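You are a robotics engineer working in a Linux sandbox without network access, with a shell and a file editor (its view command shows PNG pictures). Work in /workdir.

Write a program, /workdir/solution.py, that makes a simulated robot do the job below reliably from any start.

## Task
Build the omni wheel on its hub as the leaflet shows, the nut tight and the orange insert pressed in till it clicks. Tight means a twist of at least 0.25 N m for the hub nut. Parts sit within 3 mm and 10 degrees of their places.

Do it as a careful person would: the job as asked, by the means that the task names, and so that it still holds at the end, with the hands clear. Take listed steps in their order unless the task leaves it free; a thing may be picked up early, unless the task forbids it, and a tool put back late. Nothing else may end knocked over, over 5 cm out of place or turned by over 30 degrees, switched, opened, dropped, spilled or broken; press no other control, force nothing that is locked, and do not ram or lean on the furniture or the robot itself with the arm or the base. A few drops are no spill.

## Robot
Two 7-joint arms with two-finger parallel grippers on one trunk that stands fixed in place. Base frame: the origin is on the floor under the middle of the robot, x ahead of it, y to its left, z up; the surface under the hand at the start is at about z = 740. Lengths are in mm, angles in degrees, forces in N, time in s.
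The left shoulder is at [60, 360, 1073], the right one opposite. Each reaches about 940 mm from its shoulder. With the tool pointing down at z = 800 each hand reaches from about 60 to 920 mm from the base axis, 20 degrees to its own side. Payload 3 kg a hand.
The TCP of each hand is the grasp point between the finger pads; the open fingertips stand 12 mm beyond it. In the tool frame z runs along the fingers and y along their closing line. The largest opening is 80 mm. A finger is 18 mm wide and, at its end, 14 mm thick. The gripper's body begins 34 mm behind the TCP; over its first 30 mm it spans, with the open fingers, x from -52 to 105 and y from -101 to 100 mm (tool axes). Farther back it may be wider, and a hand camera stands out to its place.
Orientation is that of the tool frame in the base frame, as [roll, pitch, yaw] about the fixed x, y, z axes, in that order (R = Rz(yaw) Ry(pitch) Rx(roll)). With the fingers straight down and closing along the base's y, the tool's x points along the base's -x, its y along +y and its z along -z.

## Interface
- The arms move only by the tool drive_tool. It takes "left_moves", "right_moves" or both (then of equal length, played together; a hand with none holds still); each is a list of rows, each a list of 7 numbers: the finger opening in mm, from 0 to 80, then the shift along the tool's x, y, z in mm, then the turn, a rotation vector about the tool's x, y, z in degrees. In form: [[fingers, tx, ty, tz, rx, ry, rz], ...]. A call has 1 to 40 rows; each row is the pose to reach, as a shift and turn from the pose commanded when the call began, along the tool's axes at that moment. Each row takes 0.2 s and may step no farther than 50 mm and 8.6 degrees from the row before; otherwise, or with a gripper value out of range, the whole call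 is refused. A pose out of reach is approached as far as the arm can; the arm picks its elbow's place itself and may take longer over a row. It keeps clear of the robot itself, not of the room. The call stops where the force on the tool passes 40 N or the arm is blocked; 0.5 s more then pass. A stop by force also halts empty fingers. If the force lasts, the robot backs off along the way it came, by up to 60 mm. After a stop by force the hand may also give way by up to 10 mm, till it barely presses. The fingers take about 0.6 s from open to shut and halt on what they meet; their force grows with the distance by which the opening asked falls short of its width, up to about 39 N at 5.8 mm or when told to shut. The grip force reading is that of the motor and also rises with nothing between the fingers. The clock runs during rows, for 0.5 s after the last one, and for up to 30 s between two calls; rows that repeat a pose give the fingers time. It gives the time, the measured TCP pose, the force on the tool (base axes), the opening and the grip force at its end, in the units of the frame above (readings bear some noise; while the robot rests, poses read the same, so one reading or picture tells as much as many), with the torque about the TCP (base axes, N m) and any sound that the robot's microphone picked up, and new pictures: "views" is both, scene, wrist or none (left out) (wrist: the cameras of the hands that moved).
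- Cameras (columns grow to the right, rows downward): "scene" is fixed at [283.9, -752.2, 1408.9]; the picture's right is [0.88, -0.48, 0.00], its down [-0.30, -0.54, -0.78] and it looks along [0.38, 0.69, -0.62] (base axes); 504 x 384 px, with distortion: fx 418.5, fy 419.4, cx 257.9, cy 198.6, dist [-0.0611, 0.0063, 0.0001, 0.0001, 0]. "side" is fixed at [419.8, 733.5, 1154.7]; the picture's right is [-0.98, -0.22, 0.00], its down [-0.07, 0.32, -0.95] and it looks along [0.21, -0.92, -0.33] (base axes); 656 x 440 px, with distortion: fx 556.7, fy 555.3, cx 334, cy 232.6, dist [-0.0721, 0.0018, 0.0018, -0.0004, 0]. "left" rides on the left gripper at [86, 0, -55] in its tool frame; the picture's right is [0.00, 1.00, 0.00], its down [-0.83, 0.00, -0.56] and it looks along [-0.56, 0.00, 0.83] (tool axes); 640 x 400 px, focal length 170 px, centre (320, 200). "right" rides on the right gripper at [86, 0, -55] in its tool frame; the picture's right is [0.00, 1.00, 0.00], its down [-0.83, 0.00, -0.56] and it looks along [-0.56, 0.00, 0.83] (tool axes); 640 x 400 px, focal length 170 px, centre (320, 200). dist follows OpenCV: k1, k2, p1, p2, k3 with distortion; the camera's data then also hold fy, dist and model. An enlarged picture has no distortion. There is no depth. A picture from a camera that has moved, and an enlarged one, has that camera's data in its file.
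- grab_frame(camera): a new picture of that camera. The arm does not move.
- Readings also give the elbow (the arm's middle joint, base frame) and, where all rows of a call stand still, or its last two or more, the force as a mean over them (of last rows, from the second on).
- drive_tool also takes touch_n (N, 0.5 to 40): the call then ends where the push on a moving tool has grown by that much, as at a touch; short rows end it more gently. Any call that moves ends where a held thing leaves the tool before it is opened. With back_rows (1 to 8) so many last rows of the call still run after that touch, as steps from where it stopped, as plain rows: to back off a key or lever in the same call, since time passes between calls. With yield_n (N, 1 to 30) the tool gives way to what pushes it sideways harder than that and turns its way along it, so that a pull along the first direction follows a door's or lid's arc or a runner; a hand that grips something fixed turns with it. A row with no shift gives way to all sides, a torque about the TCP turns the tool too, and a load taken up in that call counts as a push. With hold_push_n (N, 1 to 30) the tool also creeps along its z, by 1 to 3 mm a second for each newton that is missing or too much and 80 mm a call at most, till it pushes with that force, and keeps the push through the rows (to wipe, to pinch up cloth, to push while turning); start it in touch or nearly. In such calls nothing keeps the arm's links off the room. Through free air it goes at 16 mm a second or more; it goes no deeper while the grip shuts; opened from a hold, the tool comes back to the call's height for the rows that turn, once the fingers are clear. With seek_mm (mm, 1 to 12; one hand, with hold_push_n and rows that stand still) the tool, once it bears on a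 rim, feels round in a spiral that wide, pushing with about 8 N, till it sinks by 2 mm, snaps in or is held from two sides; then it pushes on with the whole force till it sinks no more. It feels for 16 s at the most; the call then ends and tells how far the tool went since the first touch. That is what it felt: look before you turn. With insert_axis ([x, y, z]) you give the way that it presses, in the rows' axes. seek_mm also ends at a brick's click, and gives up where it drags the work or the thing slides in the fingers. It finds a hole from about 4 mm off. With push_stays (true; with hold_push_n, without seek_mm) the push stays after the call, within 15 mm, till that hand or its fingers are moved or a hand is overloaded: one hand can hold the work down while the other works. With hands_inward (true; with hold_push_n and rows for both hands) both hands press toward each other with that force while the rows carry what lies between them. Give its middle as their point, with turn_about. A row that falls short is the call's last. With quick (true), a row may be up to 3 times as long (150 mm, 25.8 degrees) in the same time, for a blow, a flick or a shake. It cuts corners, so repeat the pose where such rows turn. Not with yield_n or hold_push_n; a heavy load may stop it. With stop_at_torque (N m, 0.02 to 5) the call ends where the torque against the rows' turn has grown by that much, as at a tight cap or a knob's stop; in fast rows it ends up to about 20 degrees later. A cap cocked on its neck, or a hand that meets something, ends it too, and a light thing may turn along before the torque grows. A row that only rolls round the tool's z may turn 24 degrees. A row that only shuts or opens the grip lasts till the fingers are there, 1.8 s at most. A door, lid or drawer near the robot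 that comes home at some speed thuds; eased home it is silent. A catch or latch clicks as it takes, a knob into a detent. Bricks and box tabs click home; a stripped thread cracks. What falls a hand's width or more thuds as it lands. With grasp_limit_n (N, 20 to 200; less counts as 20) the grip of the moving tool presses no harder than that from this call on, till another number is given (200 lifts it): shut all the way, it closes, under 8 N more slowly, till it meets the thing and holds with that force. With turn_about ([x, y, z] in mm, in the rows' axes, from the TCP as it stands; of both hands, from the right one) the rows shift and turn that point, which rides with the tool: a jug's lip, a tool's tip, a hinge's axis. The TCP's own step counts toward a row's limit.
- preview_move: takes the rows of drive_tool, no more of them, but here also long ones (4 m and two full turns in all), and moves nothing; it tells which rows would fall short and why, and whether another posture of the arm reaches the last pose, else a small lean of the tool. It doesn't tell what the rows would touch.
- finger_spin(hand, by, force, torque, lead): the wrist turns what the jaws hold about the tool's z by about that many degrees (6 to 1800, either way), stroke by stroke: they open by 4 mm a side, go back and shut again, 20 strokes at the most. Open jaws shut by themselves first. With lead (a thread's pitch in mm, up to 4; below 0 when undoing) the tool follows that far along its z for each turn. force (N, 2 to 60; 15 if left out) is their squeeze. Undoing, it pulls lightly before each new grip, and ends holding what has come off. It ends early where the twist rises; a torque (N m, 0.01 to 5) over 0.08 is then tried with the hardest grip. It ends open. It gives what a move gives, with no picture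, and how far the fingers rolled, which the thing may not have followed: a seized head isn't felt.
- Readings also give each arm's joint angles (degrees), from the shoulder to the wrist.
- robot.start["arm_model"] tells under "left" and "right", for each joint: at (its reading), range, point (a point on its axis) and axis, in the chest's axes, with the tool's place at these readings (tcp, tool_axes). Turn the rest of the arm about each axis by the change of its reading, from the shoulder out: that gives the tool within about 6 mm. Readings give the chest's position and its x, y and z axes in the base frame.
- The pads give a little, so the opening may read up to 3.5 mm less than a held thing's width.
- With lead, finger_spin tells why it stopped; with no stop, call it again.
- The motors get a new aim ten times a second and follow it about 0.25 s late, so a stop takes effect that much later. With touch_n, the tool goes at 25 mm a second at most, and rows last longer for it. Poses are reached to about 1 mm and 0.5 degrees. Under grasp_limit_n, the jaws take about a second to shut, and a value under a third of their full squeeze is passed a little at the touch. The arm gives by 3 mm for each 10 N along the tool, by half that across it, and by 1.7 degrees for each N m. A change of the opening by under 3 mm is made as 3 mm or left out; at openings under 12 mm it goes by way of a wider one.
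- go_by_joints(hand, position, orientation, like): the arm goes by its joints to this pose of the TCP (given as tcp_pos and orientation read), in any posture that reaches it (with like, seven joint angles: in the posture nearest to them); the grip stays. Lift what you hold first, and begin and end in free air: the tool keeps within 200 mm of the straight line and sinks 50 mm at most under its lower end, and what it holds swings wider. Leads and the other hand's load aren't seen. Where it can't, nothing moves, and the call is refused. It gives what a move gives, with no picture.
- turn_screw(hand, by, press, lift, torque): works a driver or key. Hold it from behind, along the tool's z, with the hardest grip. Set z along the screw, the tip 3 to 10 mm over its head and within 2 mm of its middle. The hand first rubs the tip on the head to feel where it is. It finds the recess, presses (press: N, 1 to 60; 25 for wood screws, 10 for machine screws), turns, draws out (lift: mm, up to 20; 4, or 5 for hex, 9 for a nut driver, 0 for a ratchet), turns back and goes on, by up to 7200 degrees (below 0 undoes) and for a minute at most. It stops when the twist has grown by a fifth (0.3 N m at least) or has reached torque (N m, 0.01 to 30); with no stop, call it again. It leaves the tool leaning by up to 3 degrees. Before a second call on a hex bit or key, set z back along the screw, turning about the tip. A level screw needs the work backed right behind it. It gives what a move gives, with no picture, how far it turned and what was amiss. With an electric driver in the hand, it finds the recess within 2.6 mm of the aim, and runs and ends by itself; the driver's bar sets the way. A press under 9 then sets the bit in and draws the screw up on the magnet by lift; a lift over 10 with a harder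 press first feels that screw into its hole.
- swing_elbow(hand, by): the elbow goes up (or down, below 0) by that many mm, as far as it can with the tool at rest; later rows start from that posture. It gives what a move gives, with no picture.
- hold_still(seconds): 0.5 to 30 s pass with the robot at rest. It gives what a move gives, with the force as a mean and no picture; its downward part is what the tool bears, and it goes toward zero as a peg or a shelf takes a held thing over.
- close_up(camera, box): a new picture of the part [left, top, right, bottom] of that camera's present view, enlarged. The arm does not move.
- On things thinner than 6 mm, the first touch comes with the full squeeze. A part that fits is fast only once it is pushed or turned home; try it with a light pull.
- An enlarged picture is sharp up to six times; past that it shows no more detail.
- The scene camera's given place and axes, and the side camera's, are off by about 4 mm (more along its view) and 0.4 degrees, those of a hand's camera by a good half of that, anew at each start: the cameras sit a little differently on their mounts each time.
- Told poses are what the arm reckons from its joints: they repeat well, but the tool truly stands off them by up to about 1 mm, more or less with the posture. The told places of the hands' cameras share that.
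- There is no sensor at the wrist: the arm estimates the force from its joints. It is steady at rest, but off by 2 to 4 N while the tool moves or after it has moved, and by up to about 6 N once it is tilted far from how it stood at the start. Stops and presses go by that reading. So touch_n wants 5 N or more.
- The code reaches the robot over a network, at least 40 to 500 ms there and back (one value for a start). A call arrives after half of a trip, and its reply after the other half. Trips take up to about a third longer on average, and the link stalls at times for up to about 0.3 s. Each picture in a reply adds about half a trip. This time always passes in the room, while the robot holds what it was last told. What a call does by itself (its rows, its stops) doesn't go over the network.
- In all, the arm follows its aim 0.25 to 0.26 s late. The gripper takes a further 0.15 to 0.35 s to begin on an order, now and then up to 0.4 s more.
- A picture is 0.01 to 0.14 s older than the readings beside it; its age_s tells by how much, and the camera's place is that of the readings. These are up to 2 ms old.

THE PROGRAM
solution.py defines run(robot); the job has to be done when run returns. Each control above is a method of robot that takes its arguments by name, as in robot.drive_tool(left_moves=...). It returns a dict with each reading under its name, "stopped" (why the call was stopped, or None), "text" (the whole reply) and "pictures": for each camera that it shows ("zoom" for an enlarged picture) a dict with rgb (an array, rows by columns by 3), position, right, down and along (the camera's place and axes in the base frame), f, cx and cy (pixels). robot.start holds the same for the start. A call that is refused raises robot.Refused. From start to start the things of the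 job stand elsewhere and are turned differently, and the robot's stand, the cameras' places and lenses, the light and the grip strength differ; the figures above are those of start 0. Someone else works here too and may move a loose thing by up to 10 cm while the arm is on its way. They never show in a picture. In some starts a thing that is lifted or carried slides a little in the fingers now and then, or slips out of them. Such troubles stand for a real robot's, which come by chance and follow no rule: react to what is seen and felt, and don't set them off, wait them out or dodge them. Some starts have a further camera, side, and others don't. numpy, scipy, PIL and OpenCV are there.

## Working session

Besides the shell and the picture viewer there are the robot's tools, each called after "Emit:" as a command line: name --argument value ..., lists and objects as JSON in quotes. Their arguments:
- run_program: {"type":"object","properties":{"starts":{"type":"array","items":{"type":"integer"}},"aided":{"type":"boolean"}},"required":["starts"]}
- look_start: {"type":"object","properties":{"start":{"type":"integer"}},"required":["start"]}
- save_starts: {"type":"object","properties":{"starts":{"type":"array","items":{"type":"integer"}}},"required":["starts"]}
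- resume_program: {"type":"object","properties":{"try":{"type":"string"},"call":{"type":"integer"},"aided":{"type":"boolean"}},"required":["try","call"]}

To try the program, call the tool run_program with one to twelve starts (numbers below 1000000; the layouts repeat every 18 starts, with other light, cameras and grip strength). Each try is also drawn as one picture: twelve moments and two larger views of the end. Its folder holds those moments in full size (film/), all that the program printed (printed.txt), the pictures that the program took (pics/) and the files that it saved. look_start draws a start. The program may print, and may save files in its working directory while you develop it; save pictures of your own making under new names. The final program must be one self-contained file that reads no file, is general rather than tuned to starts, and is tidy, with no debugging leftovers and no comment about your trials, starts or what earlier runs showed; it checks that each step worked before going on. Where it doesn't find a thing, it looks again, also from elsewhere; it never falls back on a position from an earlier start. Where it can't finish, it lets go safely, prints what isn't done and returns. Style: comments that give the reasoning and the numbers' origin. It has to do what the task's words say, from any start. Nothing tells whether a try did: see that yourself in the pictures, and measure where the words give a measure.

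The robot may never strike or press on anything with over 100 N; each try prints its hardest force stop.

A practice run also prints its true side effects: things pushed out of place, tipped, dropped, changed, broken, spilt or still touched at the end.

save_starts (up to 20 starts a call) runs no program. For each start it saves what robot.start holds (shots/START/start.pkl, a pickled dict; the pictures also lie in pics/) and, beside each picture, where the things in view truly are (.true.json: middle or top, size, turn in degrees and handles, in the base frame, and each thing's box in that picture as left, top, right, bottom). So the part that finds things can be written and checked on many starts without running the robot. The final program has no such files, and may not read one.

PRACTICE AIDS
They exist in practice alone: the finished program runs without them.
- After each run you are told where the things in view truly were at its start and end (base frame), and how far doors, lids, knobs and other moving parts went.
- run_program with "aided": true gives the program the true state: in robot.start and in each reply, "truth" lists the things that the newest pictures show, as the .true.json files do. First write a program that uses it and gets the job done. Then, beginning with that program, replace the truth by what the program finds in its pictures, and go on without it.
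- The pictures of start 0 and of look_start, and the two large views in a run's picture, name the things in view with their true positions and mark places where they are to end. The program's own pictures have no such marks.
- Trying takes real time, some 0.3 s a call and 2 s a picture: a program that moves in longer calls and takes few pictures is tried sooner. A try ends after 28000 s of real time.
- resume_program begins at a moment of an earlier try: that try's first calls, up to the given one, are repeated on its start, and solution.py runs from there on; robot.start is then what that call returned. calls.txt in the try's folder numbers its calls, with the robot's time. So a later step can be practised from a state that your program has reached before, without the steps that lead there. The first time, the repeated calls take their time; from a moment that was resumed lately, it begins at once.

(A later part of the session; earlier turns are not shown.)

```bash
cd /workdir; sed -n 1,420p src/f_job.py
```

```text
# --------------------------------------------------------- looking and moving

class Bench:
    """What is known of the table, and the moves that keep clear of it."""

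    def __init__(self, robot):
        self.robot = robot
        self.arms = [Arm(robot, "left"), Arm(robot, "right")]
        self.parked = set()
        self.ground = np.full(MAP_SIZE, 830.0, np.float32)      # hub high, till it has been seen
        self.wheel = self.table = self.leaflet_foot = None
        self.loose, self.built = [], []
        self.surveys = 0

    def heights(self, without=None):
        return with_parts(self.ground, [part for part in self.built + self.loose if part is not without])

    @property
    def plate(self):
        """The uppermost plate on the hub."""
        return [part for part in self.built if part.shape in (BOTTOM_PLATE, WHITE_PLATE, TOP_PLATE)][-1]

    def has(self, shape):
        return any(part.shape is shape for part in self.built)

    def look(self, arm, point, radius):
        view = arm.look(point, radius)
        view.hub = self.wheel
        return view

    def fly(self, arm, goal):
        """Go up, across and down, no higher than needed: what slips then falls less far."""
        narrow, wide = sorted([round(arm.width), round(arm.opening)])
        skin = hand_skin(narrow, wide, 5.0)
        if arm.load:
            skin = np.vstack([skin, place(arm.grip.held, arm.load.shape.cloud[::25])])
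        heights = self.heights()
        floor = 18 + max(tool[2, 3] - clearance(heights, tool, skin)
                         for tool in [arm.pose] + arm.sweep(arm.pose, goal))
        first, last = (shifted(tool, Z * max(0.0, floor - tool[2, 3])) for tool in (arm.pose, goal))
        # A pose is repeated at each corner, or the lagging arm would cut it.
        way = straight(arm.pose, first) + [first] + arm.sweep(first, last) + [last] + straight(last, goal)
        stopped = arm.drive(way)
        if not stopped and arm.off(goal) > 3:
            stopped = arm.line(goal)
        if stopped or arm.off(goal) > 6:
            raise Trouble(f"the {arm.side} hand did not arrive: {stopped or 'it fell short'}")

    def park(self, arm):
        if arm not in self.parked:
            self.fly(arm, pointing_down([400, arm.sign * 480, 1050]))
            self.parked.add(arm)

    def make_way(self, arm):
        self.park(self.arms[arm is self.arms[0]])

    def travel(self, arm, goal):
        self.make_way(arm)
        self.parked.discard(arm)
        self.fly(arm, goal)

    def table_views(self):
        """Twelve pictures from 285 mm up, at about a pixel to the mm, cropped above the fingers.
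        Every other survey stands a little elsewhere, to see behind things."""
        aside = 45 * (self.surveys % 2)
        self.surveys += 1
        views = []
        for arm in sorted(self.arms, key=lambda arm: arm in self.parked):
            for x, y in ((450, 110), (620, 110), (790, 110), (790, 340), (620, 340), (450, 340)):
                self.travel(arm, pointing_down([x - aside / 2, arm.sign * (y + aside), 970]))
                views.append(arm.picture([120, 0, 520, 250]))
        return views

    def wheel_views(self, arm, stands):
        """Pictures of the wheel from 190 mm, for each (yaw, sideways lean, backward lean)."""
        centre = self.wheel[:3, 3] + Z * (self.plate.shape.top if self.built else 0)
        outward = unit((centre - arm.shoulder) * [1, 1, 0])
        views = []
        for yaw, sideways, backward in stands:
            lean = outward * sideways + np.cross(outward, Z) * backward
            tool = pointing_down(centre, heading(outward) + yaw, lean) @ pose([20, 0, -105])
            while arm.posture(tool)[0] < 20:
                tool = shifted(tool, -10 * outward)
            self.travel(arm, tool)
            views.append(self.look(arm, centre, 85))
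        return views

    def find_hub(self, views):
        """Of the two blue stars, the higher one is the bottom plate on its hub."""
        stars = find(views, BOTTOM_PLATE, WORK_LOW, WORK_HIGH, 765, 4)
        frame = max((frame for frame, _ in stars), key=lambda frame: frame[2, 3], default=None)
        if frame is None or frame[2, 3] < 760:      # the top plate lies at about 750, this one at 773
            raise Trouble("the hub was not found")
        return frame

    def calibrate(self, views):
        """Turned and leaned views of the one plate tell how each camera truly sits on its hand."""
        frames = []
        for arm in self.arms[::-1]:
            arm.opening = 80.0
            near = self.wheel_views(arm, ((80, 0, 15), (0, 24, 5), (0, -24, 5), (-80, 0, 15)))
            near += sorted((view for view in views if view.arm is arm),
                           key=lambda view: apart(view.camera, self.wheel))[:2]
            frame = self.wheel
            for reach in (9.0, 2.0):
                frame, share = fit(near, BOTTOM_PLATE, frame, (6, 6, 6, 1e-3, 1e-3, 3), reach, (3, 3, 3, .4, .4, .4))
            if share < SEEN:
                raise Trouble(f"the {arm.side} camera did not make out the bottom plate")
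            frames.append(frame)
        self.wheel = pose((frames[0][:3, 3] + frames[1][:3, 3]) / 2, frames[0][:3, :3])
        self.table = self.wheel[2, 3] - HUB_HEIGHT
        self.built = [Part(HUB, self.wheel), Part(BOTTOM_PLATE, self.wheel)]

    def survey(self):
        """Look over the whole table, and find every part that is not yet in the wheel."""
        views = self.table_views()
        if not self.built:
            for arm in self.arms:
                arm.white = white_gains([view for view in views if view.arm is arm])
            self.wheel = self.find_hub(views)
            self.calibrate(views)
        found = []
        for shape in GRIPS:
            if shape is ROLLER or not self.has(shape):
                resting = self.table - shape.bottom
                frames = find(views, shape, WORK_LOW, WORK_HIGH, resting + 2, 20 if shape is ROLLER else 3)
                found += [Part(shape, frame) for frame, _ in frames
                          if -4 < frame[2, 3] - resting < 24 and apart(frame, self.wheel) > 35
                          and not any(np.linalg.norm(frame[:3, 3] - part.frame[:3, 3]) < 12 for part in self.built)]
        ground = map_ground(views, self.wheel, found)
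        # Red patches on a box are no rollers.  The lists are in the order of their scores.
        found = [part for part in found if ground[cells(part.middle)] < self.table + 30]
        self.loose = []
        for shape in GRIPS:
            self.loose += [part for part in found if part.shape is shape][:self.wanting(shape)]
        if self.leaflet_foot is None:
            self.leaflet_foot = 15 + max([part.middle[0] + part.shape.radius for part in self.loose]
                                         + [self.wheel[0, 3] + 2 * STAR_RADIUS])
        self.ground = with_leaflet(ground, self.leaflet_foot, self.table)

    def wanting(self, shape):
        return (12 if shape is ROLLER else 1) - sum(part.shape is shape for part in self.built)

    def free_spots(self, part):
        """Poses on bare table that both arms reach, well away from the wheel and all else."""
        bare = (self.heights(part)[::4, ::4] < self.table + 2).astype(np.uint8)
        room = 4 * cv2.distanceTransform(bare, cv2.DIST_L2, 5)
        spots = np.stack(np.meshgrid(*map(np.arange, bare.shape), indexing="ij"), -1) * 4 + MAP_LOW
        score = np.minimum(room, part.shape.radius + 45) - 0.04 * np.linalg.norm(spots - part.middle[:2], axis=-1)
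        for arm in self.arms:
            score[np.linalg.norm(spots - arm.shoulder[:2], axis=-1) > 760] = -np.inf
        score[(np.linalg.norm(spots - self.wheel[:2, 3], axis=-1) < 165) | (spots[..., 0] < 440)] = -np.inf
        frames = []
        for _ in range(3):
            best = spots[np.unravel_index(score.argmax(), score.shape)]
            score[np.linalg.norm(spots - best, axis=-1) < 70] = -np.inf
            yaws = (0, 45, 90, 135) if part.shape is ROLLER else (0,)
            frames += [upright([*best, self.table - part.shape.bottom], yaw) for yaw in yaws]
        return frames


# ------------------------------------------------------------------ handling

class Handler(Bench):
    """Taking parts up and putting them down."""

    def __init__(self, robot):
        super().__init__(robot)
        self.unseen = []    # poses where the close look has failed
        self.moved = []     # poses where parts have been put down

    def choose(self, plans):
        """The cheapest plan that the robot's own preview accepts; a change of arms costs a little."""
        plans = sorted(plans, key=lambda plan: plan.cost + 0.5 * (plan.arm in self.parked))
        refused = []
        for plan in plans:
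            arm = plan.arm
            if any(other.arm is arm and angle_between(other.pick, plan.pick) < 6
                   and angle_between(other.put, plan.put) < 6 for other in refused):
                continue
            self.make_way(arm)
            there = arm.sweep(arm.pose, plan.pick)
            if arm.reaches(there + arm.sweep(plan.pick, plan.put, arm.posture(plan.pick)[1])):
                return plan
            refused.append(plan)
            if len(refused) > 12:
                break
        return None

    def in_sight(self, tool, part):
        """Whether the camera sees the part over what stands between."""
        eye = place(tool, CAMERA[:3, 3])
        line = part.middle + (eye - part.middle) * np.linspace(0.1, 1, 60)[:, None]
        return clearance(self.heights(part), np.eye(4), np.vstack([line, line - 9 * Z])) > 0

    def pick(self, plan):
        arm, part, grip = plan.arm, plan.part, plan.grip
        relative = inverse(part.frame) @ plan.pick
        stands = [shifted(backed(plan.pick, BACK_OFF), Z * rise) for rise in (35, 70, 110)]
        arm.opening = grip.opening
        self.travel(arm, next((tool for tool in stands if self.in_sight(tool, part)), stands[-1]))

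        # The part may have been moved since the survey, so it is measured again from near.
        view = self.look(arm, part.middle, part.shape.radius + 14)
        frame, score = refine([view], part.shape, part.frame, lying_leeway(part.shape, 0.7, 4))
        if score > SEEN:
            part.frame = levelled(frame)
        elif not any(apart(part.frame, other) < 3 for other in self.unseen):
            self.unseen.append(part.frame)      # if a new survey finds it here again, that is trusted
            raise Trouble(f"the {part.shape.name} is no longer where it was")
        tool = part.frame @ relative
        near = backed(tool, BACK_OFF)
        stopped = arm.line(shifted(near, Z * 20)) or arm.align(near, 0.8, touch_n=10, step=5)
        stopped = stopped or arm.line(tool, step=2.5, touch_n=7)
        if stopped and arm.off(tool) > 2.5:
            raise Trouble(f"the hand met something on its way down to the {part.shape.name}")
        arm.set_opening(0)
        # The pads give, so the opening reads up to 3.5 mm under the part's width.
        if not grip.width - 4.5 < arm.width < grip.opening - 3:
            raise Trouble(f"the fingers closed to {arm.width} mm on the {part.shape.name}")
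        held = inverse(arm.pose) @ tool @ grip.held
        held[1, 3] = grip.held[1, 3]    # closing has centred it, and has squared a roller
        if part.shape is ROLLER:
            held[:3, :3] = grip.held[:3, :3]
        self.loose.remove(part)
        arm.load, arm.grip = part, dataclasses.replace(grip, held=held, width=max(grip.width, round(arm.width + 1)))

    def measure_held(self, arm):
        """Where the part truly sits between the fingers; it may have slid."""
        shape, guess = arm.load.shape, arm.pose @ arm.grip.held
        centre = place(guess, Z * (shape.bottom + shape.top) / 2)
        view = self.look(arm, centre + arm.pose[:3, 0] * shape.radius / 4, 0.65 * shape.radius + 12)
        yaw = 5 if shape.period else 1e-3
        leeway = (1.5, 2, 2, 1e-3, 0.15, 0.15) if shape is ROLLER else (2, 2, 0.5, 1, 1, yaw)
        frame, score = refine([view], shape, guess, leeway, 4.0)
        if score < 0.65:
            wider = np.multiply(leeway, 4)
            slides = [pose([x, 0, z], turn(Y * pitch)) for x, z, pitch in itertools.product((-5, 0, 5), (0, 5), (-12, 0, 12))]
            frame, score = max([(frame, score)] + [refine([view], shape, arm.pose @ slide @ arm.grip.held, wider)
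                                                   for slide in slides], key=lambda result: result[1])
        if score < SEEN:
            raise Trouble(f"the {shape.name} could not be made out in the hand")
        arm.grip.held = inverse(arm.pose) @ frame

    def let_go(self, arm):
        """Open a little, and back out along the fingers, then upward."""
        part = arm.load
        part.frame = arm.pose @ arm.grip.held
        arm.load = None
        arm.set_opening(release_opening(arm.grip))
        clear = backed(arm.pose, BACK_OFF)
        arm.drive(straight(arm.pose, clear, 4) + straight(clear, shifted(clear, Z * 20)))
        return part

    def set_down(self, arm):
        """Put what the hand holds on a free spot of the table."""
        part, heights = arm.load, self.heights()
        options = [option for spot in self.free_spots(part) for option in
                   stances(arm, heights, part.shape, spot, arm.grip, release_opening(arm.grip))]
        if not options:
            raise Trouble(f"there is no place to put the {part.shape.name} down")
        tool = min(options, key=lambda option: option[0] + abs(arm.posture(option[1])[1] - arm.roll) / 250)[1]
        self.travel(arm, shifted(tool, Z * 18))
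        arm.lower(19.5, 6)
        self.loose.append(self.let_go(arm))
        part.frame = upright([*part.frame[:2, 3], self.table - part.shape.bottom], heading(part.frame[:3, 0]))
        self.moved.append(part.frame)

    def was_moved(self, part):
        return any(apart(part.frame, other) < 10 for other in self.moved)

    def move_aside(self, part):
        """Take a part to where it can be gripped in any way.  Tell whether that was possible."""
        if self.was_moved(part):
            return False
        plan = self.choose(list_plans(self.arms, self.heights(part), part, self.free_spots(part)[::3], False))
        if plan:
            self.pick(plan)
            self.set_down(plan.arm)
        return plan is not None

    def make_room(self, part):
        """Move the part aside, or else a neighbour that may be in the way.  Tell whether one was moved."""
        if self.move_aside(part):
            return True
        if grip_cost(self.arms, with_parts(self.ground, self.built), part, False) == math.inf:
            return False
        neighbours = sorted((other for other in self.loose if other is not part
                             and apart(other.frame, part.frame) < other.shape.radius + 80),
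                            key=lambda other: apart(other.frame, part.frame) - other.shape.radius)
        return any(self.move_aside(other) for other in neighbours)

    def plan_for(self, shape, goals):
        """A plan that takes a loose part of this shape to one of the goals.  Parts near the wheel
        go first, to make room.  With no direct way, the part or its neighbours are moved first."""
        while True:
            parts = sorted((part for part in self.loose if part.shape is shape),
                           key=lambda part: apart(part.frame, self.wheel))
            if not parts:
                raise Trouble(f"no loose {shape.name} is in sight")
            plans = []
            for rank, part in enumerate(parts):
                for plan in list_plans(self.arms, self.heights(part), part, goals, True):
                    plan.cost += 0.7 * rank
                    plans.append(plan)
                if plans and min(plan.cost for plan in plans) < 1.5 + 0.7 * rank:
                    break
            plan = self.choose(plans)
            if (not plan or plan.cost > 8) and any(self.make_room(part) for part in ([plan.part] if plan else parts)):
                continue
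            if not plan:
                raise Trouble(f"no grip takes a {shape.name} to the wheel")
            return plan

    def clear_around(self):
        """Move parts away while it is still easy, if the growing wheel would make them hard to grip."""
        lower = [Part(ROLLER, seat) for seat in seats(Part(BOTTOM_PLATE, self.wheel))]
        rest = [Part(shape, self.wheel @ pose(Z * level)) for shape, level in LEVEL.items()]
        both = lower + rest[:1] + [Part(ROLLER, seat) for seat in seats(rest[0])]
        before = {ROLLER: lower if self.wanting(ROLLER) > 6 else both, WHITE_PLATE: lower,
                  TOP_PLATE: both, NUT: both + rest[1:2], INSERT: both + rest[1:3]}
        now = with_parts(self.ground, self.built)
        for part in sorted(self.loose, key=lambda part: -part.frame[0, 3]):
            if 70 < apart(part.frame, self.wheel) < 190:
                later = grip_cost(self.arms, with_parts(now, before[part.shape]), part, True)
                while later > 5 and later > grip_cost(self.arms, now, part, False) + 1:
                    if not self.make_room(part) or self.was_moved(part):
                        break


# ------------------------------------------------------------------ assembly

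def seats(plate):
    """The poses of the six rollers in the bottom plate or in the white one."""
    top, first = (0, 0) if plate.shape is BOTTOM_PLATE else (22, 30)
    return [plate.frame @ upright(Z * (top - SEAT_DEPTH), first + yaw) @ upright(X * SEAT_RADIUS, 90)
            for yaw in SIXTHS]


class Builder(Handler):
    def empty_seats(self):
        return [seat for seat in seats(self.plate)
                if not any(np.linalg.norm(part.frame[:3, 3] - seat[:3, 3]) < 8 for part in self.built)]

    def plate_view(self, arm):
        return self.look(arm, place(self.plate.frame, Z * min(self.plate.shape.top, 22)), 68)

    def measure_plate(self, views):
        """The uppermost plate as an arm sees it from where it stands."""
        plate = self.plate
        frame, score = refine(views, plate.shape, plate.frame, (2, 2, 1, 0.1, 0.1, 3), 3.0)
        if score < SEEN:
            raise Trouble(f"the {plate.shape.name} on the hub could not be made out")
        # The wheel doesn't shift, but a plate may turn on its hexagon.
        plate.frame = upright(plate.frame[:3, 3], heading(frame[:3, 0]))
        return Part(plate.shape, frame)

    def tool_for(self, arm, goal, planned):
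        """The tool pose that puts the part, as it is now held, at the goal.  Of the turns that
        leave the part looking the same, the one nearest to the planned pose is taken."""
        shape, tool = arm.load.shape, goal @ inverse(arm.grip.held)
        options = [goal @ turned @ inverse(goal) @ tool for turned in likenesses(shape, True)[1]]
        if shape is ROLLER or shape is NUT:     # round things may be turned freely about their axis
            axis = goal[:3, 0] if shape is ROLLER else goal[:3, 2]
            rest = [axis * (axis @ turn_vector(planned[:3, :3] @ option[:3, :3].T)) for option in options]
            options = [turned_about(option, goal[:3, 3], by) for option, by in zip(options, rest)]
        return min(options, key=lambda option: angle_between(option, planned))

    def is_filled(self, views, seat):
        """A pin that rests on the plate beside its notch would lift the roller's middle by 2.2 mm,
        shift it by over 1 mm, and tilt it by 7 degrees."""
        frame, score = refine(views, ROLLER, seat, (1, 1, 0.3, 1e-3, 0.7, 3), 4.0)
        return (score > SEEN and np.linalg.norm(frame[:3, 3] - seat[:3, 3]) < 2.2
                and abs(frame[:3, 0] @ seat[:3, 0]) > math.cos(math.radians(4.5)))

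    def seat_roller(self):
        plan = self.plan_for(ROLLER, [shifted(seat, Z * 3.5) for seat in self.empty_seats()])
        arm = plan.arm
        self.pick(plan)
        self.travel(arm, shifted(plan.put, Z * 22))
        # The barrel has 0.65 mm of play at each end, about what sight and arm achieve; where it
        # lands on the plate, it is tried a little to either side.
        for attempt, (along, across) in enumerate(((0, 0), (0, 0), (0.6, 0), (-0.6, 0), (0, 0.8), (0, -0.8),
                                                   (1.2, 0), (-1.2, 0))):
            if attempt < 2:
                self.measure_held(arm)
                seat = min(seats(self.measure_plate([self.plate_view(arm)])), key=lambda seat: apart(seat, plan.goal))
            tool = self.tool_for(arm, seat @ pose([along, across, 0]), plan.put)
            # The fingertips stop just over the plate, and the roller falls the last millimetre.
            tips = place(tool, np.array(list(itertools.product((-9, 9), (-29, 29), (12,)))))[:, 2].min()
            tool = shifted(tool, Z * max(0.5, seat[2, 3] + SEAT_DEPTH + 0.6 - tips))
            entry = seat[2, 3] + SEAT_DEPTH + ROLLER.END + 1.5 - (tool @ arm.grip.held)[2, 3]
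            arm.align(shifted(tool, Z * entry), 0.22)
            arm.lower(arm.pose[2, 3] - tool[2, 3], 5)
            if (arm.pose @ arm.grip.held)[2, 3] < seat[2, 3] + SEAT_DEPTH + 0.8:
                break
            arm.line(shifted(tool, Z * (22 if attempt == 0 else entry + 1)), step=5)
        else:
            raise Trouble("a roller did not go into its seat")
        part = self.let_go(arm)
        if not self.is_filled([self.look(arm, seat[:3, 3], 32)], seat):
            self.loose.append(part)
            raise Trouble("a roller does not lie right in its seat")
        self.built.append(Part(ROLLER, shifted(plan.goal, -Z * 3.5)))

    def inspect_rollers(self, arm):
        """See which seats are filled, and take any other roller on the wheel for a loose one."""
        views = self.wheel_views(arm, ((70, 0, 10), (-70, 0, 10)))
        seen = self.measure_plate(views)
        level = seats(seen)[0][2, 3]
        self.built = [part for part in self.built if part.shape is not ROLLER or part.frame[2, 3] < level - 8]
        self.built += [Part(ROLLER, seat) for seat, there in zip(seats(self.plate), seats(seen))
                       if self.is_filled(views, there)]
        centre = self.wheel[:2, 3]
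        return [Part(ROLLER, frame) for frame, _ in find(views, ROLLER, centre - 66, centre + 66, level + 5, 9)
                if frame[2, 3] > level - 10
                and not any(np.linalg.norm(frame[:3, 3] - part.frame[:3, 3]) < 10 for part in self.built)]
```

```bash
cd /workdir; sed -n '421,$p' src/f_job.py
```

```text
    def fetch(self, shape):
        """Measure the wheel from the posture that will place the part, fetch the part, and hold it
        over the hub.  Gives the arm, the part's goal and the tool pose for it."""
        plan = self.plan_for(shape, [pose(self.wheel[:3, 3] + Z * LEVEL[shape], self.plate.frame[:3, :3])])
        arm = plan.arm
        goal = self.measure_goal(arm, shape, plan.put)
        self.pick(plan)
        self.travel(arm, shifted(plan.put, Z * (THREAD_TOP - LEVEL[shape] + 10)))
        self.measure_held(arm)
        tool = self.tool_for(arm, goal, plan.put)
        if clearance(self.heights(), tool, hand_skin(arm.grip.width, release_opening(arm.grip), 0.0)) < -1:
            raise Trouble(f"the {shape.name} has slid too far in the fingers")
        return arm, goal, tool

    def measure_goal(self, arm, shape, tool):
        """A plate's, the nut's or the insert's place, as seen from over the tool pose that will put it there."""
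        arm.opening = 80.0
        self.travel(arm, shifted(tool, Z * (THREAD_TOP - LEVEL[shape] + 25)))
        view = self.plate_view(arm)
        seen = self.measure_plate([view])
        goal = upright(place(seen.frame, Z * (LEVEL[shape] - LEVEL.get(seen.shape, 0))), heading(seen.frame[:3, 0]))
        if shape in (NUT, INSERT):      # these go by the hub's own top, not by a plate that has play on it
            view = arm.look(place(self.wheel, Z * THREAD_TOP), 22)
            hub, score = refine([view], HUB, goal @ pose(-Z * LEVEL[shape]), (1, 1, 0.2, 1e-3, 1e-3, 1e-3), 1.5)
            if score > SEEN:
                goal[:2, 3] = hub[:2, 3]
        elif not all(self.is_filled([view], seat) for seat in seats(seen)):
            raise Trouble(f"a roller is missing under the {shape.name}")
        return goal

    def confirm(self, arm, shape, goal, within):
        """Enter the part as built if it is seen in its place."""
        view = self.look(arm, place(goal, Z * shape.top / 2), shape.radius + 8)
        frame, score = refine([view], shape, goal, (0.7, 0.7, 3, 2, 2, 4 if shape.period else 1e-3), 4.0)
        if score < SEEN or abs(frame[2, 3] - goal[2, 3]) > within or tilt_of(frame) > 3:
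            raise Trouble(f"the {shape.name} does not sit in its place")
        self.built.append(Part(shape, upright(self.wheel[:3, 3] + Z * LEVEL[shape], heading(frame[:3, 0]))))

    def work_down(self, arm, tool, start, enough, nudges):
        """Lower the part from start mm over its place till it is within enough of it.  Where it
        catches, lift it a little and try again, shifted and turned by each nudge in turn."""
        centre = tool @ arm.grip.held
        for x, y, yaw in nudges:
            target = centre @ upright([x, y, 0], yaw) @ inverse(centre) @ tool
            arm.align(shifted(target, Z * start), 0.25)
            arm.lower(arm.pose[2, 3] - tool[2, 3] + 1, 6)
            if arm.pose[2, 3] - tool[2, 3] < enough:
                return
            start = arm.pose[2, 3] - tool[2, 3] + 2
        raise Trouble(f"the {arm.load.shape.name} caught on the hub")

    def mount_plate(self, shape):
        arm, goal, tool = self.fetch(shape)
        # It has 0.4 mm of play on the hexagon, and its gaps must pass all six rollers' ends.
        nudges = [(0, 0, 0), (0, 0, 0)] + [(0, 0, yaw) for yaw in (0.6, -0.6, 1.2, -1.2)] + [
            (*(0.6 * around(angle)[:2]), 0) for angle in SIXTHS]
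        self.work_down(arm, tool, THREAD_TOP - LEVEL[shape] + 2, 2.0, nudges)
        self.let_go(arm)
        arm.line(shifted(arm.pose, Z * 25))
        self.confirm(arm, shape, goal, 2.0)

    def mount_nut(self):
        arm, goal, tool = self.fetch(NUT)
        # The nut slips some 5 mm over the thread's top before the thread takes it.
        self.work_down(arm, tool, THREAD_TOP - LEVEL[NUT] + 2, 6.0,
                       [(0, 0, 0)] + [(*around(angle)[:2], 0) for angle in SIXTHS])
        arm.load = None
        arm.set_opening(58)
        self.tighten(arm, goal, (arm.pose @ arm.grip.held)[2, 3] - goal[2, 3])

    def tighten(self, arm, goal, height):
        """Spin the nut, which stands that high over its place, with the tool on the hub's axis."""
        yaw = yaw_and_lean(arm.pose)[0]
        arm.align(pointing_down(goal[:3, 3] + Z * (height + 4 + 12), yaw), 0.3)
        tight = 0
        for _ in range(6):      # a second call that stops at once shows that the first stop was no snag
            reply = arm.read(self.robot.finger_spin(hand=arm.side, by=720, force=20, torque=NUT_TORQUE, lead=1.5))
            tight = tight + 1 if "torque asked for" in (reply["stopped"] or "") else 0
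            if tight > 1 and abs(reply["fingers rolled"]) < 60:
                break
        else:
            raise Trouble("the nut does not get tight")
        arm.opening = min(arm.width, 80.0)
        arm.line(shifted(arm.pose, Z * 45))
        self.confirm(arm, NUT, goal, 1.5)

    def mount_insert(self):
        arm, goal, tool = self.fetch(INSERT)
        arm.align(shifted(tool, Z * 9), 0.2)
        for force in (22, 28):
            arm.lower(arm.pose[2, 3] - tool[2, 3] + 12, force)
            if arm.heard:
                break
        else:
            raise Trouble("the insert did not click")
        self.let_go(arm)
        self.confirm(arm, INSERT, goal, 2.0)

    def next_step(self):
        """Do the next thing on the leaflet; tell whether there was any."""
        if not self.has(TOP_PLATE) and self.empty_seats():
            self.seat_roller()
        elif not self.has(WHITE_PLATE):
            self.clear_around()
            self.mount_plate(WHITE_PLATE)
        elif not self.has(TOP_PLATE):
            self.mount_plate(TOP_PLATE)
        elif not self.has(NUT):
            self.mount_nut()
        elif not self.has(INSERT):
            self.mount_insert()
        else:
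            return False
        return True

    def free_hands(self):
        """Put down what is still held, and rise clear."""
        for arm in self.arms:
            if arm.load and arm.width < arm.grip.width / 2:
                arm.load = None
            if arm.load:
                self.set_down(arm)
            elif arm.pose[2, 3] < 900:
                if arm.opening == 0 and arm.width > 1:
                    arm.set_opening(min(arm.width + 7, 80))
                arm.line(backed(arm.pose, BACK_OFF), step=5)

    def take_stock(self):
        self.free_hands()
        strays = []
        if self.built and not self.has(TOP_PLATE):
            strays = self.inspect_rollers(min(self.arms, key=lambda arm: arm in self.parked))
        self.survey()
        self.loose = strays + [part for part in self.loose
                               if all(np.linalg.norm(part.middle - stray.middle) > 12 for stray in strays)]
        self.clear_around()


NUT_TORQUE = 0.4
TROUBLES = 20


def run(robot):
    builder = Builder(robot)
    for _ in range(TROUBLES):
        try:
            builder.take_stock()
            while builder.next_step():
                pass
            break
        except Trouble as trouble:
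            print("Looking again, since", trouble)
    builder.free_hands()
    for arm in builder.arms:
        builder.park(arm)
    missing = [f"{builder.wanting(shape)} x {shape.name}" for shape in GRIPS if builder.wanting(shape)]
    print("Not in the wheel: " + ", ".join(missing) if missing else "The wheel is built.")
```

```bash
cd /workdir; cat src/c_vision.py
```

```text
# -------------------------------------------------------------------- vision

# Colours as (log red/green, log green/blue) where the table is neutral, and how far
# from that a pixel may lie.  The wooden trays read (0.2, 0.35), yellow cables (0.2, 1.2).
CHROMA = {"red": (0.9, 0.05, 0.4), "orange": (0.62, 0.68, 0.3), "blue": (-0.35, -0.48, 0.33),
          "white": (0.0, 0.0, 0.25)}
CELL = 2.0      # of the plan views in which parts are sought
SEEN = 0.45     # a true part scores 0.6 to 1, anything else mostly under 0.4


def white_gains(views):
    """Most of a survey's pixels show the grey table: find the gains that make it neutral."""
    pixels = np.vstack([view.rgb[::8, ::8].reshape(-1, 3) for view in views]) + 1.0
    cast = np.log(pixels / pixels[:, 1:2])
    usual = np.median(cast, 0)
    for _ in range(3):
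        usual = np.median(cast[abs(cast - usual).max(1) < 0.08], 0)
    return np.exp(-usual)


def chroma(colours):
    logs = np.log(colours + 0.05)
    return logs[..., 0] - logs[..., 1], logs[..., 1] - logs[..., 2]


def likeness(colours, colour):
    """From 0 to 1: how much each pixel looks like that colour."""
    if colour == "dark":    # the nut reads 0.1 to 0.3 of the table, shadows over 0.45
        return np.clip((0.5 - colours.max(-1)) / 0.2, 0, 1)
    a, b, spread = CHROMA[colour]
    red, yellow = chroma(colours)
    return np.clip(2.5 - 2 * np.hypot(red - a, yellow - b) / spread, 0, 1)


class View:
    """One picture of a hand camera, with the state of that hand."""

    def __init__(self, picture, arm):
        self.rgb, self.arm = picture["rgb"], arm
        self.focal, self.centre = picture["f"], np.array([picture["cx"], picture["cy"]])
        left, _, right = np.linalg.svd(np.column_stack([picture[k] for k in ("right", "down", "along")]))
        self.told = pose(picture["position"], left @ right)
        self.tool, self.width = arm.pose, arm.width
        self.hub = None     # its pose, where it may hide the part that is measured

    @property
    def camera(self):
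        return self.told @ self.arm.mount

    def colours(self):
        """White balanced, and scaled so that the table reads about 1."""
        image = self.rgb * self.arm.white.astype(np.float32)
        return image / np.float32(max(np.percentile(image[::4, ::4, 1], 60), 20))

    def project(self, points):
        """Pixel places of points in the camera's frame; (0, 0) is the first pixel's middle."""
        return self.focal * points[..., :2] / np.maximum(points[..., 2:], 1.0) + self.centre - 0.5

    def shows(self, points, margin=3.0):
        """Which points (base frame) lie in the picture and are not behind the hand or the hub."""
        pixels = self.project(place(inverse(self.camera), points))
        shown = ((pixels > margin) & (pixels < np.array(self.rgb.shape[1::-1]) - 1 - margin)).all(-1)
        # The hand comes into the picture from 14 degrees under the camera's axis.
        low_down = shown & (pixels[..., 1] > self.centre[1] + 0.25 * self.focal)
        to_tool = inverse(self.tool)
        eye = place(to_tool, self.camera[:3, 3])
        rays = place(to_tool, points[low_down]) - eye + 1e-9
        free = np.ones(len(rays), bool)
        for box in [*finger_boxes(self.width, self.width), BODY_BOXES[0]]:
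            low, high = (box[0] - eye) / rays, (box[1] - eye) / rays
            enter, leave = np.minimum(low, high).max(-1), np.maximum(low, high).min(-1)
            free &= (enter > leave) | (enter > 1) | (leave < 0)
        shown[low_down] = free
        if self.hub is not None:
            to_hub = inverse(self.hub)
            shown[shown] = ~HUB.blocks(place(to_hub, points[shown]), place(to_hub, self.camera[:3, 3]), False)
        return shown

    def plan(self, grid):
        """The picture resampled on a grid of points, and a weight that favours looking straight down."""
        rays = grid - self.camera[:3, 3]
        lengths = np.linalg.norm(rays, axis=-1)
        image = cv2.GaussianBlur(self.colours, (0, 0), 0.3 * CELL * self.focal / lengths.min())
        pixels = self.project(place(inverse(self.camera), grid)).astype(np.float32)
        return cv2.remap(image, pixels, None, cv2.INTER_LINEAR), self.shows(grid) * (rays[..., 2] / lengths) ** 12


def level_grid(low, high, z):
    x, y = np.meshgrid(np.arange(low[0], high[0], CELL), np.arange(low[1], high[1], CELL), indexing="ij")
    return np.stack([x, y, np.full_like(x, z)], -1)


def blend(views, grid, measure):
    """The weighted mean over the views of a measure taken in each one's plan."""
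    total, weights = 0.0, 1e-9
    for view in views:
        image, weight = view.plan(grid)
        total, weights = total + np.atleast_3d(measure(image)) * weight[..., None], weights + weight
    return (total / weights[..., None]).astype(np.float32)


def edge_directions(image):
    """Edges as vectors of twice their angle, so that it doesn't matter which side is brighter."""
    logs = np.log(image.mean(-1) + 0.05)
    along_x, along_y = np.gradient(logs)
    return np.dstack([along_x ** 2 - along_y ** 2, 2 * along_x * along_y]) / (
        along_x ** 2 + along_y ** 2 + 0.03 ** 2)[..., None]


def template(shape, yaw):
    """What the part should look like in a plan view; it scores 1 on a perfect match."""
    half = int(shape.radius / CELL) + 5
    frame = upright([half * CELL, half * CELL, 0], yaw)
    if shape.rims_only:
        points, _, normals = shape.edges(Z * 1e4)
        normals = normals @ frame[:3, :3].T
        kernel = np.zeros((2 * half + 1, 2 * half + 1, 2), np.float32)
        np.add.at(kernel, tuple(np.round(place(frame, points)[:, :2] / CELL).astype(int).T),
                  around(2 * np.degrees(np.arctan2(normals[:, 1], normals[:, 0])))[:, :2] / len(points))
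        return kernel
    inside = np.zeros((2 * half + 1, 2 * half + 1), np.uint8)
    cloud = shape.cloud[abs(shape.cloud[:, 0]) <= ROLLER.HALF_LENGTH] if shape is ROLLER else shape.cloud
    inside[tuple(np.round(place(frame, cloud[::3] * [0.95, 0.95, 1])[:, :2] / CELL).astype(int).T)] = 1
    rim = cv2.dilate(inside, disc(4)) - cv2.dilate(inside, disc(1))
    return (inside / inside.sum() - rim / rim.sum()).astype(np.float32)


def disc(radius):
    return cv2.getStructuringElement(cv2.MORPH_ELLIPSE, (2 * radius + 1,) * 2)


def search(views, shape, low, high, z, count):
    """Rough poses, best first, of such a part whose frame stands at height z within a rectangle."""
    margin = shape.radius + 6 * CELL
    seen_at = z + (22.0 if shape.rims_only else (shape.bottom + shape.top) / 2)    # the white star's top
    grid = level_grid(np.subtract(low, margin), np.add(high, margin), seen_at)
    evidence = blend(views, grid, edge_directions if shape.rims_only
                     else lambda image: likeness(image, shape.colour))
    yaws = [0.0] if shape in (NUT, INSERT) else np.linspace(0, shape.period, 15, endpoint=False)
    kernels = [template(shape, yaw) for yaw in yaws]
    scores = np.array([cv2.matchTemplate(evidence, kernel, cv2.TM_CCORR) for kernel in kernels])
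    best, half, found = scores.max(0), len(kernels[0]) // 2, []
    while len(found) < count and best.max() > 0.3:
        i, j = np.unravel_index(best.argmax(), best.shape)
        found.append(upright([*grid[i + half, j + half, :2], z], yaws[scores[:, i, j].argmax()]))
        cv2.circle(best, (int(j), int(i)), int(0.8 * shape.radius / CELL), 0, -1)
    return found


def match_edges(view, image, shape, frame, reach):
    """Seek the part's edges up to reach mm across where its pose puts them.

    Gives the offsets found (pixels), how they change with a small shift and turn of the
    part and of the camera, the pixels to a mm, and how many edge points were in view.
    """
    to_camera = inverse(view.camera) @ frame
    points, tangents, normals = shape.edges(inverse(to_camera)[:3, 3])
    scale = view.focal / max(to_camera[2, 3], 30.0)
    width = max(reach * scale, 2.0)
    shown = view.shows(place(frame, points), width + 2)
    points, tangents, normals = points[shown], tangents[shown], normals[shown]
    seen = place(to_camera, points)
    pixels = view.project(seen)
    along = unit(view.project(place(to_camera, points + 0.01 * tangents)) - pixels)
    across = along[:, ::-1] * [1, -1]
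    outward = view.project(place(to_camera, points + 0.01 * normals)) - pixels
    across *= np.where((across * outward).sum(1) < 0, -1, 1)[:, None]

    step = max(0.5, width / 16)
    offsets = step * np.arange(-int(width / step) - 4, int(width / step) + 5)
    spots = (pixels[:, None, None] + offsets[:, None, None] * across[:, None, None]
             + np.array([-1.0, 0.0, 1.0])[:, None] * along[:, None, None])
    profiles = map_coordinates(image, [spots[..., 1], spots[..., 0]], order=1, mode="nearest").mean(2)
    falls = -gaussian_filter1d(profiles, 1.6, axis=1, order=1)
    if shape.rims_only:     # white on grey may be lit either way
        falls = abs(falls)
    # Of two like edges, take the nearer.
    peak = (falls * (1 - 0.4 * (offsets / width) ** 2))[:, 4:-4].argmax(1) + 4
    rows = np.arange(len(peak))
    peak += falls[rows[:, None], peak[:, None] + [-1, 0, 1]].argmax(1) - 1
    before, top, after = (falls[rows, peak + k] for k in (-1, 0, 1))
    found = (top >= before) & (top >= after) & (top > 0.008)    # a step of about 3 % of the table's level
    offset = offsets[peak] + step * np.clip(0.5 * (before - after) / np.minimum(before - 2 * top + after, -1e-9), -1, 1)

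    slope = np.column_stack([across, -(across * seen[:, :2]).sum(1) / seen[:, 2]]) * view.focal / seen[:, 2:]
    local = slope @ to_camera[:3, :3]
    by_part = np.hstack([local, np.radians(np.cross(points, local))])
    by_camera = -np.hstack([slope, np.radians(np.cross(seen, slope))])
    return offset[found], np.hstack([by_part, by_camera])[found], np.full(found.sum(), scale), len(points)


def small_move(vector):
    return pose(vector[:3], turn(vector[3:]))


def fit(views, shape, frame, leeway, reach=5.0, mount_leeway=(1e-4,) * 6):
    """Move a pose till the part's edges lie on those in the pictures.

    leeway: how far it is expected to be off, along and about its own axes.  With a
    mount_leeway, the place of the (one) camera on its hand is corrected as well.
    Gives the pose and the share of the visible edge points that lie on an edge.
    """
    images = [view.colours @ shape.tint.astype(np.float32) for view in views]
    stiffness = np.diag(1 / np.concatenate([leeway, mount_leeway]) ** 2)
    moved, share = np.zeros(12), 0.0
    for window in np.geomspace(reach, 0.5, 6):
        matches = [match_edges(view, image, shape, frame, window) for view, image in zip(views, images)]
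        offsets, slopes, scales = (np.concatenate([match[k] for match in matches]) for k in range(3))
        if len(offsets) < 12:
            return frame, 0.0
        move, tolerance = np.zeros(12), np.maximum(window * scales / 4, 0.6)
        for softer in (3, 2, 1, 1):     # Cauchy weights, so that stray edges count little
            weights = 1 / (1 + ((offsets - slopes @ move) / (softer * tolerance)) ** 2) / tolerance ** 2
            move = np.linalg.solve((slopes.T * weights) @ slopes + stiffness,
                                   (slopes.T * weights) @ offsets - stiffness @ moved)
        frame, moved = frame @ small_move(move[:6]), moved + move
        if mount_leeway[0] > 0.01:
            views[0].arm.mount = views[0].arm.mount @ small_move(move[6:])
        on_edge = abs(offsets - slopes @ move) < np.maximum(0.4 * scales, 1.2)
        share = on_edge.sum() / sum(match[3] for match in matches)
    return frame, share


def coloured(view, shape, frame):
    """For each edge point in view: whether the colour just inside is the part's, and just outside is not."""
    to_camera = inverse(view.camera) @ frame
    points, _, normals = shape.edges(inverse(to_camera)[:3, 3])
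    shown = view.shows(place(frame, points), 8)
    if not shown.any():
        return np.zeros(1)
    pixels = view.project(place(to_camera, points[shown]))
    outward = unit(view.project(place(to_camera, (points + 0.01 * normals)[shown])) - pixels)
    outward *= 2.5 * view.focal / to_camera[2, 3]
    inside, outside = (likeness(cv2.remap(view.colours, (pixels + side * outward)[None].astype(np.float32), None,
                                          cv2.INTER_LINEAR)[0], shape.colour) for side in (-1, 1))
    return inside if shape.rims_only else inside - outside


def refine(views, shape, frame, leeway, reach=6.0):
    """fit, from several first guesses where a turn is too fine for the search to tell.
    The second value is a score from 0 to 1 of both edges and colour."""
    turns = (0, 20, -20) if shape is INSERT else (0,)
    frame, share = max((fit(views, shape, frame @ upright([0, 0, 0], by), leeway, reach) for by in turns),
                       key=lambda result: result[1])
    return frame, min(share, np.concatenate([coloured(view, shape, frame) for view in views]).mean() + 0.1)


def lying_leeway(shape, height, tilt):
    """How far a loose part may be from a guess.  A roller shows no turn about its x, the nut none about its z."""
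    return 6, 6, height, 1e-3 if shape is ROLLER else tilt, tilt, 10 if shape.period else 1e-3


def levelled(frame):
    """A small tilt is an error of sight: a part on the table lies flat."""
    return upright(frame[:3, 3], heading(frame[:3, 0])) if tilt_of(frame) < 4 else frame


def find(views, shape, low, high, z, count):
    """(pose, score) of the parts of that shape within a rectangle, best first."""
    found = []
    for guess in search(views, shape, low, high, z, count):
        near = sorted((view for view in views if view.shows(guess[None, :3, 3], 20)[0]),
                      key=lambda view: apart(view.camera, guess))[:3]
        if near:
            found.append(refine(near, shape, guess, lying_leeway(shape, 15, 1.5), 7.0))
    distinct = []
    for frame, score in sorted(found, key=lambda result: -result[1]):
        if score > SEEN and all(np.linalg.norm(frame[:3, 3] - other[:3, 3]) > 12 for other, _ in distinct):
            distinct.append((levelled(frame), score))
    return distinct
```

```bash
cd /workdir; cat src/e_plan.py
```

```text
# ------------------------------------------------------------------ planning

# The part of the table that the hands can work on, and the height map's extent (1 mm cells).
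WORK_LOW, WORK_HIGH = np.array([320.0, -570.0]), np.array([910.0, 570.0])
MAP_LOW, MAP_SIZE = np.array([200.0, -760.0]), np.array([900, 1520])


@dataclasses.dataclass(eq=False)
class Part:
    shape: object
    frame: np.ndarray

    @property
    def middle(self):
        return place(self.frame, Z * (self.shape.bottom + self.shape.top) / 2)


def cells(points):
    return tuple(np.clip((points[..., k] - (MAP_LOW[k] - 0.5)).astype(int), 0, MAP_SIZE[k] - 1) for k in (0, 1))


@functools.lru_cache(100)
def footprint(shape, numbers):
    """The map's cells under a part, and its heights there; numbers are those of its pose."""
    points = place(np.reshape(numbers, (4, 4)), shape.cloud)
    points = points[np.argsort(-points[:, 2])]
    highest = points[np.unique(np.ravel_multi_index(cells(points), MAP_SIZE), return_index=True)[1]]
    return cells(highest), highest[:, 2]


def with_parts(ground, parts):
    heights = ground.copy()
    for part in parts:
        under, tops = footprint(part.shape, tuple(part.frame.flat))
        heights[under] = np.maximum(heights[under], tops)
    return heights


def box_skin(boxes, margin, spacing):
    """Points on the sides and front faces of boxes that are widened by a margin."""
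    skins = []
    for low, high in boxes + np.array([[-1, -1, 0], [1, 1, 0]]) * margin:
        axes = [np.linspace(a, b, math.ceil((b - a) / step) + 1)
                for a, b, step in zip(low, high, (spacing, spacing, 2 * spacing))]
        grid = np.stack(np.meshgrid(*axes), -1).reshape(-1, 3)
        skins.append(grid[(grid[:, :2] == low[:2]).any(1) | (grid == high).any(1)])
    return np.vstack(skins)


@functools.cache
def hand_skin(narrow, wide, margin):
    """The hand's surface with a side margin.  The body, far from the measured part and near
    things that are less well known, keeps three times that to the sides and twice that below."""
    return np.vstack([box_skin(finger_boxes(narrow, wide), margin, 2.5),
                      box_skin(BODY_BOXES, 3 * margin, 6.0) + 2 * margin * Z])


def clearance(heights, tool, skin):
    points = place(tool, skin)
    return float((points[:, 2] - heights[cells(points)]).min())


def backed(tool, by):
    return tool @ pose(-Z * by)


@dataclasses.dataclass(eq=False)
class Grip:
    held: np.ndarray    # the part's pose in the tool frame
    width: float        # of the part between the pads
    opening: float
    cost: float
    final: bool         # whether the part can go into the wheel from this grip


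def list_grips(shape):
    """Ways to hold a part, cheapest first.  Pitching the tool about its closing line brings the
    wrist nearer to the shoulder and lifts the camera over things."""
    grips = []

    def add(point, yaw, pitch, depth, width, spare, cost, final):
        """The point of the part lies depth beyond the TCP; the fingertips are at 12."""
        tool = backed(pose(point, turn(Z * yaw) @ DOWN @ turn(Y * pitch)), depth)
        grips.append(Grip(inverse(tool), width, width + 2 * spare, cost + (pitch / 14) ** 2, final))

    if shape is ROLLER:
        # By the end faces, with the fingertips 0.8 mm over the pins: closing squares it and centres it
        # along its axis, where it has least play, and at its seat the fingers stay over the plate.
        for spare in (3.5, 2):
            add(Z * (ROLLER.PIN + 0.8), 90, 0, 12, 30, spare, 3.5 - spare, True)
        # Across the barrel, even askew, for one that is hard to get at.  It must then be put down again.
        for skew, pitch, depth, spare in itertools.product(range(-32, 33, 16), range(-32, 33, 4), (7, 9.5), (5, 3)):
            add([0, 0, 0], skew, pitch, depth, 20, spare + abs(skew) // 6,
                abs(skew) / 5 + (depth - 7) / 2 + (5 - spare) / 2, False)
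    else:
        # Plates by the boss with the fingertips just over the star, the nut low, the insert by the
        # top of its head, so that the fingertips still clear the nut when it is home.
        tips, width, pitches = {WHITE_PLATE: (23.5, 42, (0, 6, 12)), TOP_PLATE: (10.5, 52, (0, 6, 12)),
                                NUT: (2.5, 48, (0, 7, 14, 21)), INSERT: (11.5, 25, (0, 7, 14, 21))}[shape]
        for yaw, pitch, spare in itertools.product((0, 15, 30, 45) if shape.period else (0,),
                                                   sorted({*pitches, *(-p for p in pitches)}), (6, 3)):
            corner = 9 * math.sin(math.radians(abs(pitch)))     # how much lower a pad's corner hangs
            add(Z * (tips + corner), yaw, pitch, 12, width, spare, (6 - spare) / 2,
                shape not in (NUT, INSERT) or abs(pitch) < 10)      # these two are pressed down
    return sorted(grips, key=lambda grip: grip.cost)


GRIPS = {shape: list_grips(shape) for shape in (ROLLER, WHITE_PLATE, TOP_PLATE, NUT, INSERT)}


@functools.cache
def likenesses(shape, in_wheel):
    """The costs and the poses of the turns that leave the part looking the same.

    At a seat, a lean of 15 degrees would bring a fingertip's corner onto the plate before the
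    pins are half in their notches, and a camera on the hub's side has the hub in its way.
    """
    if shape is not ROLLER:
        yaws = np.arange(0, 360, shape.period or 15)
        return np.zeros(len(yaws)), np.array([upright([0, 0, 0], yaw) for yaw in yaws])
    rolls, gentle, inside = (range(-12, 13, 4), 6, 4.0) if in_wheel else (range(-32, 33, 4), 12, 0.0)
    turns = list(itertools.product(rolls, (0, 1)))
    return (np.array([(roll / gentle) ** 2 + inside * end for roll, end in turns]),
            np.array([pose(rotation=turn(X * roll) @ turn(Z * 180 * end)) for roll, end in turns]))


BACK_OFF = 16.0     # along the fingers: the tips then are clear of a roller or a boss
CHOICE = 2.0        # options that cost this much more than the best one are not looked at


def stances(arm, heights, shape, frame, grip, opening, in_wheel=False, limit=math.inf):
    """(cost, tool pose), cheapest first, of ways that the hand can hold the part there and back away."""
    costs, turns = likenesses(shape, in_wheel)
    tools = frame @ turns @ inverse(grip.held)
    costs = np.where(tools[:, 2, 2] < -0.75, costs + arm.strain(tools), np.inf)     # leaning 41 degrees at most
    tight, roomy = (hand_skin(grip.width - 2, opening, margin) for margin in (0.8, 3.5))
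    options = []
    for index in np.argsort(costs):
        cost, tool = costs[index], tools[index]
        if not cost < limit:
            break
        room = clearance(heights, tool, tight)
        if room > 0.3 and clearance(heights, backed(tool, BACK_OFF), tight) > 0.3:
            cost += np.clip(1 - clearance(heights, tool, roomy), 0, 6) / 2 + max(0.0, 2 - room)
            options.append((cost, tool))
            limit = min(limit, cost + CHOICE)
    return sorted(options, key=lambda option: option[0])


@dataclasses.dataclass(eq=False)
class Plan:
    cost: float
    arm: Arm
    part: Part
    grip: Grip
    pick: np.ndarray    # tool poses
    put: np.ndarray
    goal: np.ndarray    # the part's pose


def release_opening(grip):
    return grip.width + 5.0


def list_plans(arms, heights, part, goals, into_wheel):
    """The cheapest ways to take a part to one of the goals."""
    shape, plans, limit = part.shape, [], math.inf
    for grip, arm in itertools.product(GRIPS[shape], arms):
        if grip.cost > limit:
            break
        if into_wheel and not grip.final or np.linalg.norm(part.middle - arm.shoulder) > 1000:
            continue
        for cost, pick in stances(arm, heights, shape, part.frame, grip, grip.opening, False, limit - grip.cost)[:2]:
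            cost += grip.cost
            for goal in goals:
                for more, put in stances(arm, heights, shape, goal, grip, release_opening(grip),
                                         into_wheel, limit - cost)[:2]:
                    roll = abs(arm.posture(pick)[1] - arm.posture(put)[1])
                    plans.append(Plan(cost + more + roll / 250, arm, part, grip, pick, put, goal))
                    limit = min(limit, plans[-1].cost + CHOICE)
    return plans


def grip_cost(arms, heights, part, final):
    """What the best way to take hold of the part costs; infinite if there is none."""
    best = math.inf
    for grip, arm in itertools.product(GRIPS[part.shape], arms):
        if grip.cost < best and (grip.final or not final):
            for cost, _ in stances(arm, heights, part.shape, part.frame, grip, grip.opening, False, best - grip.cost):
                best = min(best, grip.cost + cost)
    return best


def map_ground(views, wheel, parts):
    """The heights of the table and of what stands on it besides the parts.

    There is no depth, so heights go by looks: large red or black things (the boxes of a
    wiring board) count as 55 mm high, and yellowish ones (trays, cables) as 9 mm.  Behind the
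    last part the leaflet leans, rising at about 50 degrees.
    """
    table = wheel[2, 3] - HUB_HEIGHT
    grid = level_grid(MAP_LOW, MAP_LOW + MAP_SIZE, table + 7)

    def looks(image):
        red, yellow = chroma(image)
        return np.dstack([(yellow > 0.18) & (red < 0.45) & (red > 0.05),
                          (likeness(image, "red") > 0.5) | (image.max(-1) < 0.33)]).astype(np.float32)

    flat, tall = (blend(views, grid, looks) > 0.5).astype(np.uint8).transpose(2, 0, 1).copy()
    tall[np.linalg.norm(grid[..., :2] - wheel[:2, 3], axis=-1) < STAR_RADIUS + 25] = 0
    tall = cv2.morphologyEx(cv2.morphologyEx(tall, cv2.MORPH_CLOSE, disc(3)), cv2.MORPH_OPEN, disc(14))
    for part in parts:
        if part.shape is INSERT:    # its blurred edge looks like wood
            flat[np.linalg.norm(grid[..., :2] - part.middle[:2], axis=-1) < INSERT.radius + 6] = 0
    ground = np.full(MAP_SIZE, table, np.float32)
    for mask, height, grow in ((flat, 8.5, 0), (tall, 55.0, 5)):
        mask = cv2.dilate(cv2.morphologyEx(mask, cv2.MORPH_OPEN, np.ones((2, 2)) if grow else disc(1)), disc(grow))
        for outline in cv2.findContours(mask, cv2.RETR_EXTERNAL, cv2.CHAIN_APPROX_SIMPLE)[0]:
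            if cv2.contourArea(outline) > 12:
                fill(ground, cv2.convexHull(outline)[:, 0, ::-1] * CELL, table + height)
    fill(ground, circle(64) + wheel[:2, 3] - MAP_LOW, table + 8)    # the hub's foot
    return ground


def with_leaflet(ground, foot, table):
    x = MAP_LOW[0] + np.arange(MAP_SIZE[0], dtype=np.float32)
    return np.maximum(ground, table + 1.2 * (x[:, None] - foot)).astype(np.float32)
```

```bash
cd /workdir; ls runs; grep -n -E "TROUBLE|spin|  !" runs/019_start1/log.txt | cut -c1-260; echo; grep -n -E "TROUBLE|spin|  !|preview" runs/019_start3/log.txt | cut -c1-260
```

```text
002_start0
003_start0
004_start0
005_start0
006_start0
007_start0
008_start0
009_start0
010_start0
011_start0
012_start0
013_start0
013_start1
013_start2
013_start3
013_start4
013_start5
013_start6
013_start7
013_start8
014_start10
014_start11
014_start12
014_start13
014_start14
014_start15
014_start16
014_start17
014_start9
015_start10
015_start14
016_start0
017_start0
018_start0
018_start10
019_start1
019_start10
019_start2
019_start3
019_start4
019_start5
67:[ 158  280.4] TROUBLE the fingers closed to 34.4 mm on the roller
130:[ 263  483.8]    ! drive_tool stopped in row 9 (left hand): the force on the tool changed by as much as was asked; the commanded pose now lies on the row's line, as far along as the tool got None [-0.9, -0.1, -0.7] [0.7, -0.4, 0.2]
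158:[ 321  579.9] TROUBLE the fingers closed to 34.0 mm on the roller
199:[ 398  733.5]    ! drive_tool stopped in row 9 (left hand): the force on the tool changed by as much as was asked; the commanded pose now lies on the row's line, as far along as the tool got None [-1.7, 0.5, 0.4] [0.5, 1.7, -0.6]
247:[ 439  811.0]    ! drive_tool stopped in row 8 (right hand): the force on the tool changed by as much as was asked; the commanded pose now lies on the row's line, as far along as the tool got None [-0.8, 0.3, -1.6] [1.0, 0.6, 1.3]
250:[ 446  870.9]    spin 720.0 6
251:[ 447  910.8]    ! finger_spin the twist at the wrist rose to the torque asked for None [-0.6, -0.6, -0.4] [-0.3, 0.9, -0.2]
252:[ 447  910.8]    spin 403.0 5
253:[ 448  972.4]    spin 720.0 5
254:[ 449 1035.8]    spin 720.0 5
255:[ 450 1099.2]    spin 720.0 5
256:[ 451 1161.7]    spin 720.0 5
257:[ 451 1161.7] TROUBLE the nut does not get tight
262:[ 477 1205.1] TROUBLE no loose nut is in sight
267:[ 502 1256.2] TROUBLE no loose nut is in sight

97:[ 203  324.7]    ! drive_tool stopped in row 13 (left hand): the force on the tool changed by as much as was asked; the commanded pose now lies on the row's line, as far along as the tool got None [0.8, -0.6, -1.5] [0.0, -0.4, 1.4]
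101:[ 205  327.1]    ! drive_tool stopped in row 5 (left hand): the force on the tool changed by as much as was asked; the commanded pose now lies on the row's line, as far along as the tool got None [0.1, -0.7, -1.8] [-0.1, -0.7, 1.3]
164:[ 314  480.4] TROUBLE the right hand fell short
180:[ 358  556.9] TROUBLE the right hand fell short
189:[ 369  577.6] TROUBLE the right hand did not arrive: it fell short
205:[ 412  653.6] TROUBLE the right hand fell short
214:[ 424  675.0] TROUBLE the right hand did not arrive: it fell short
```

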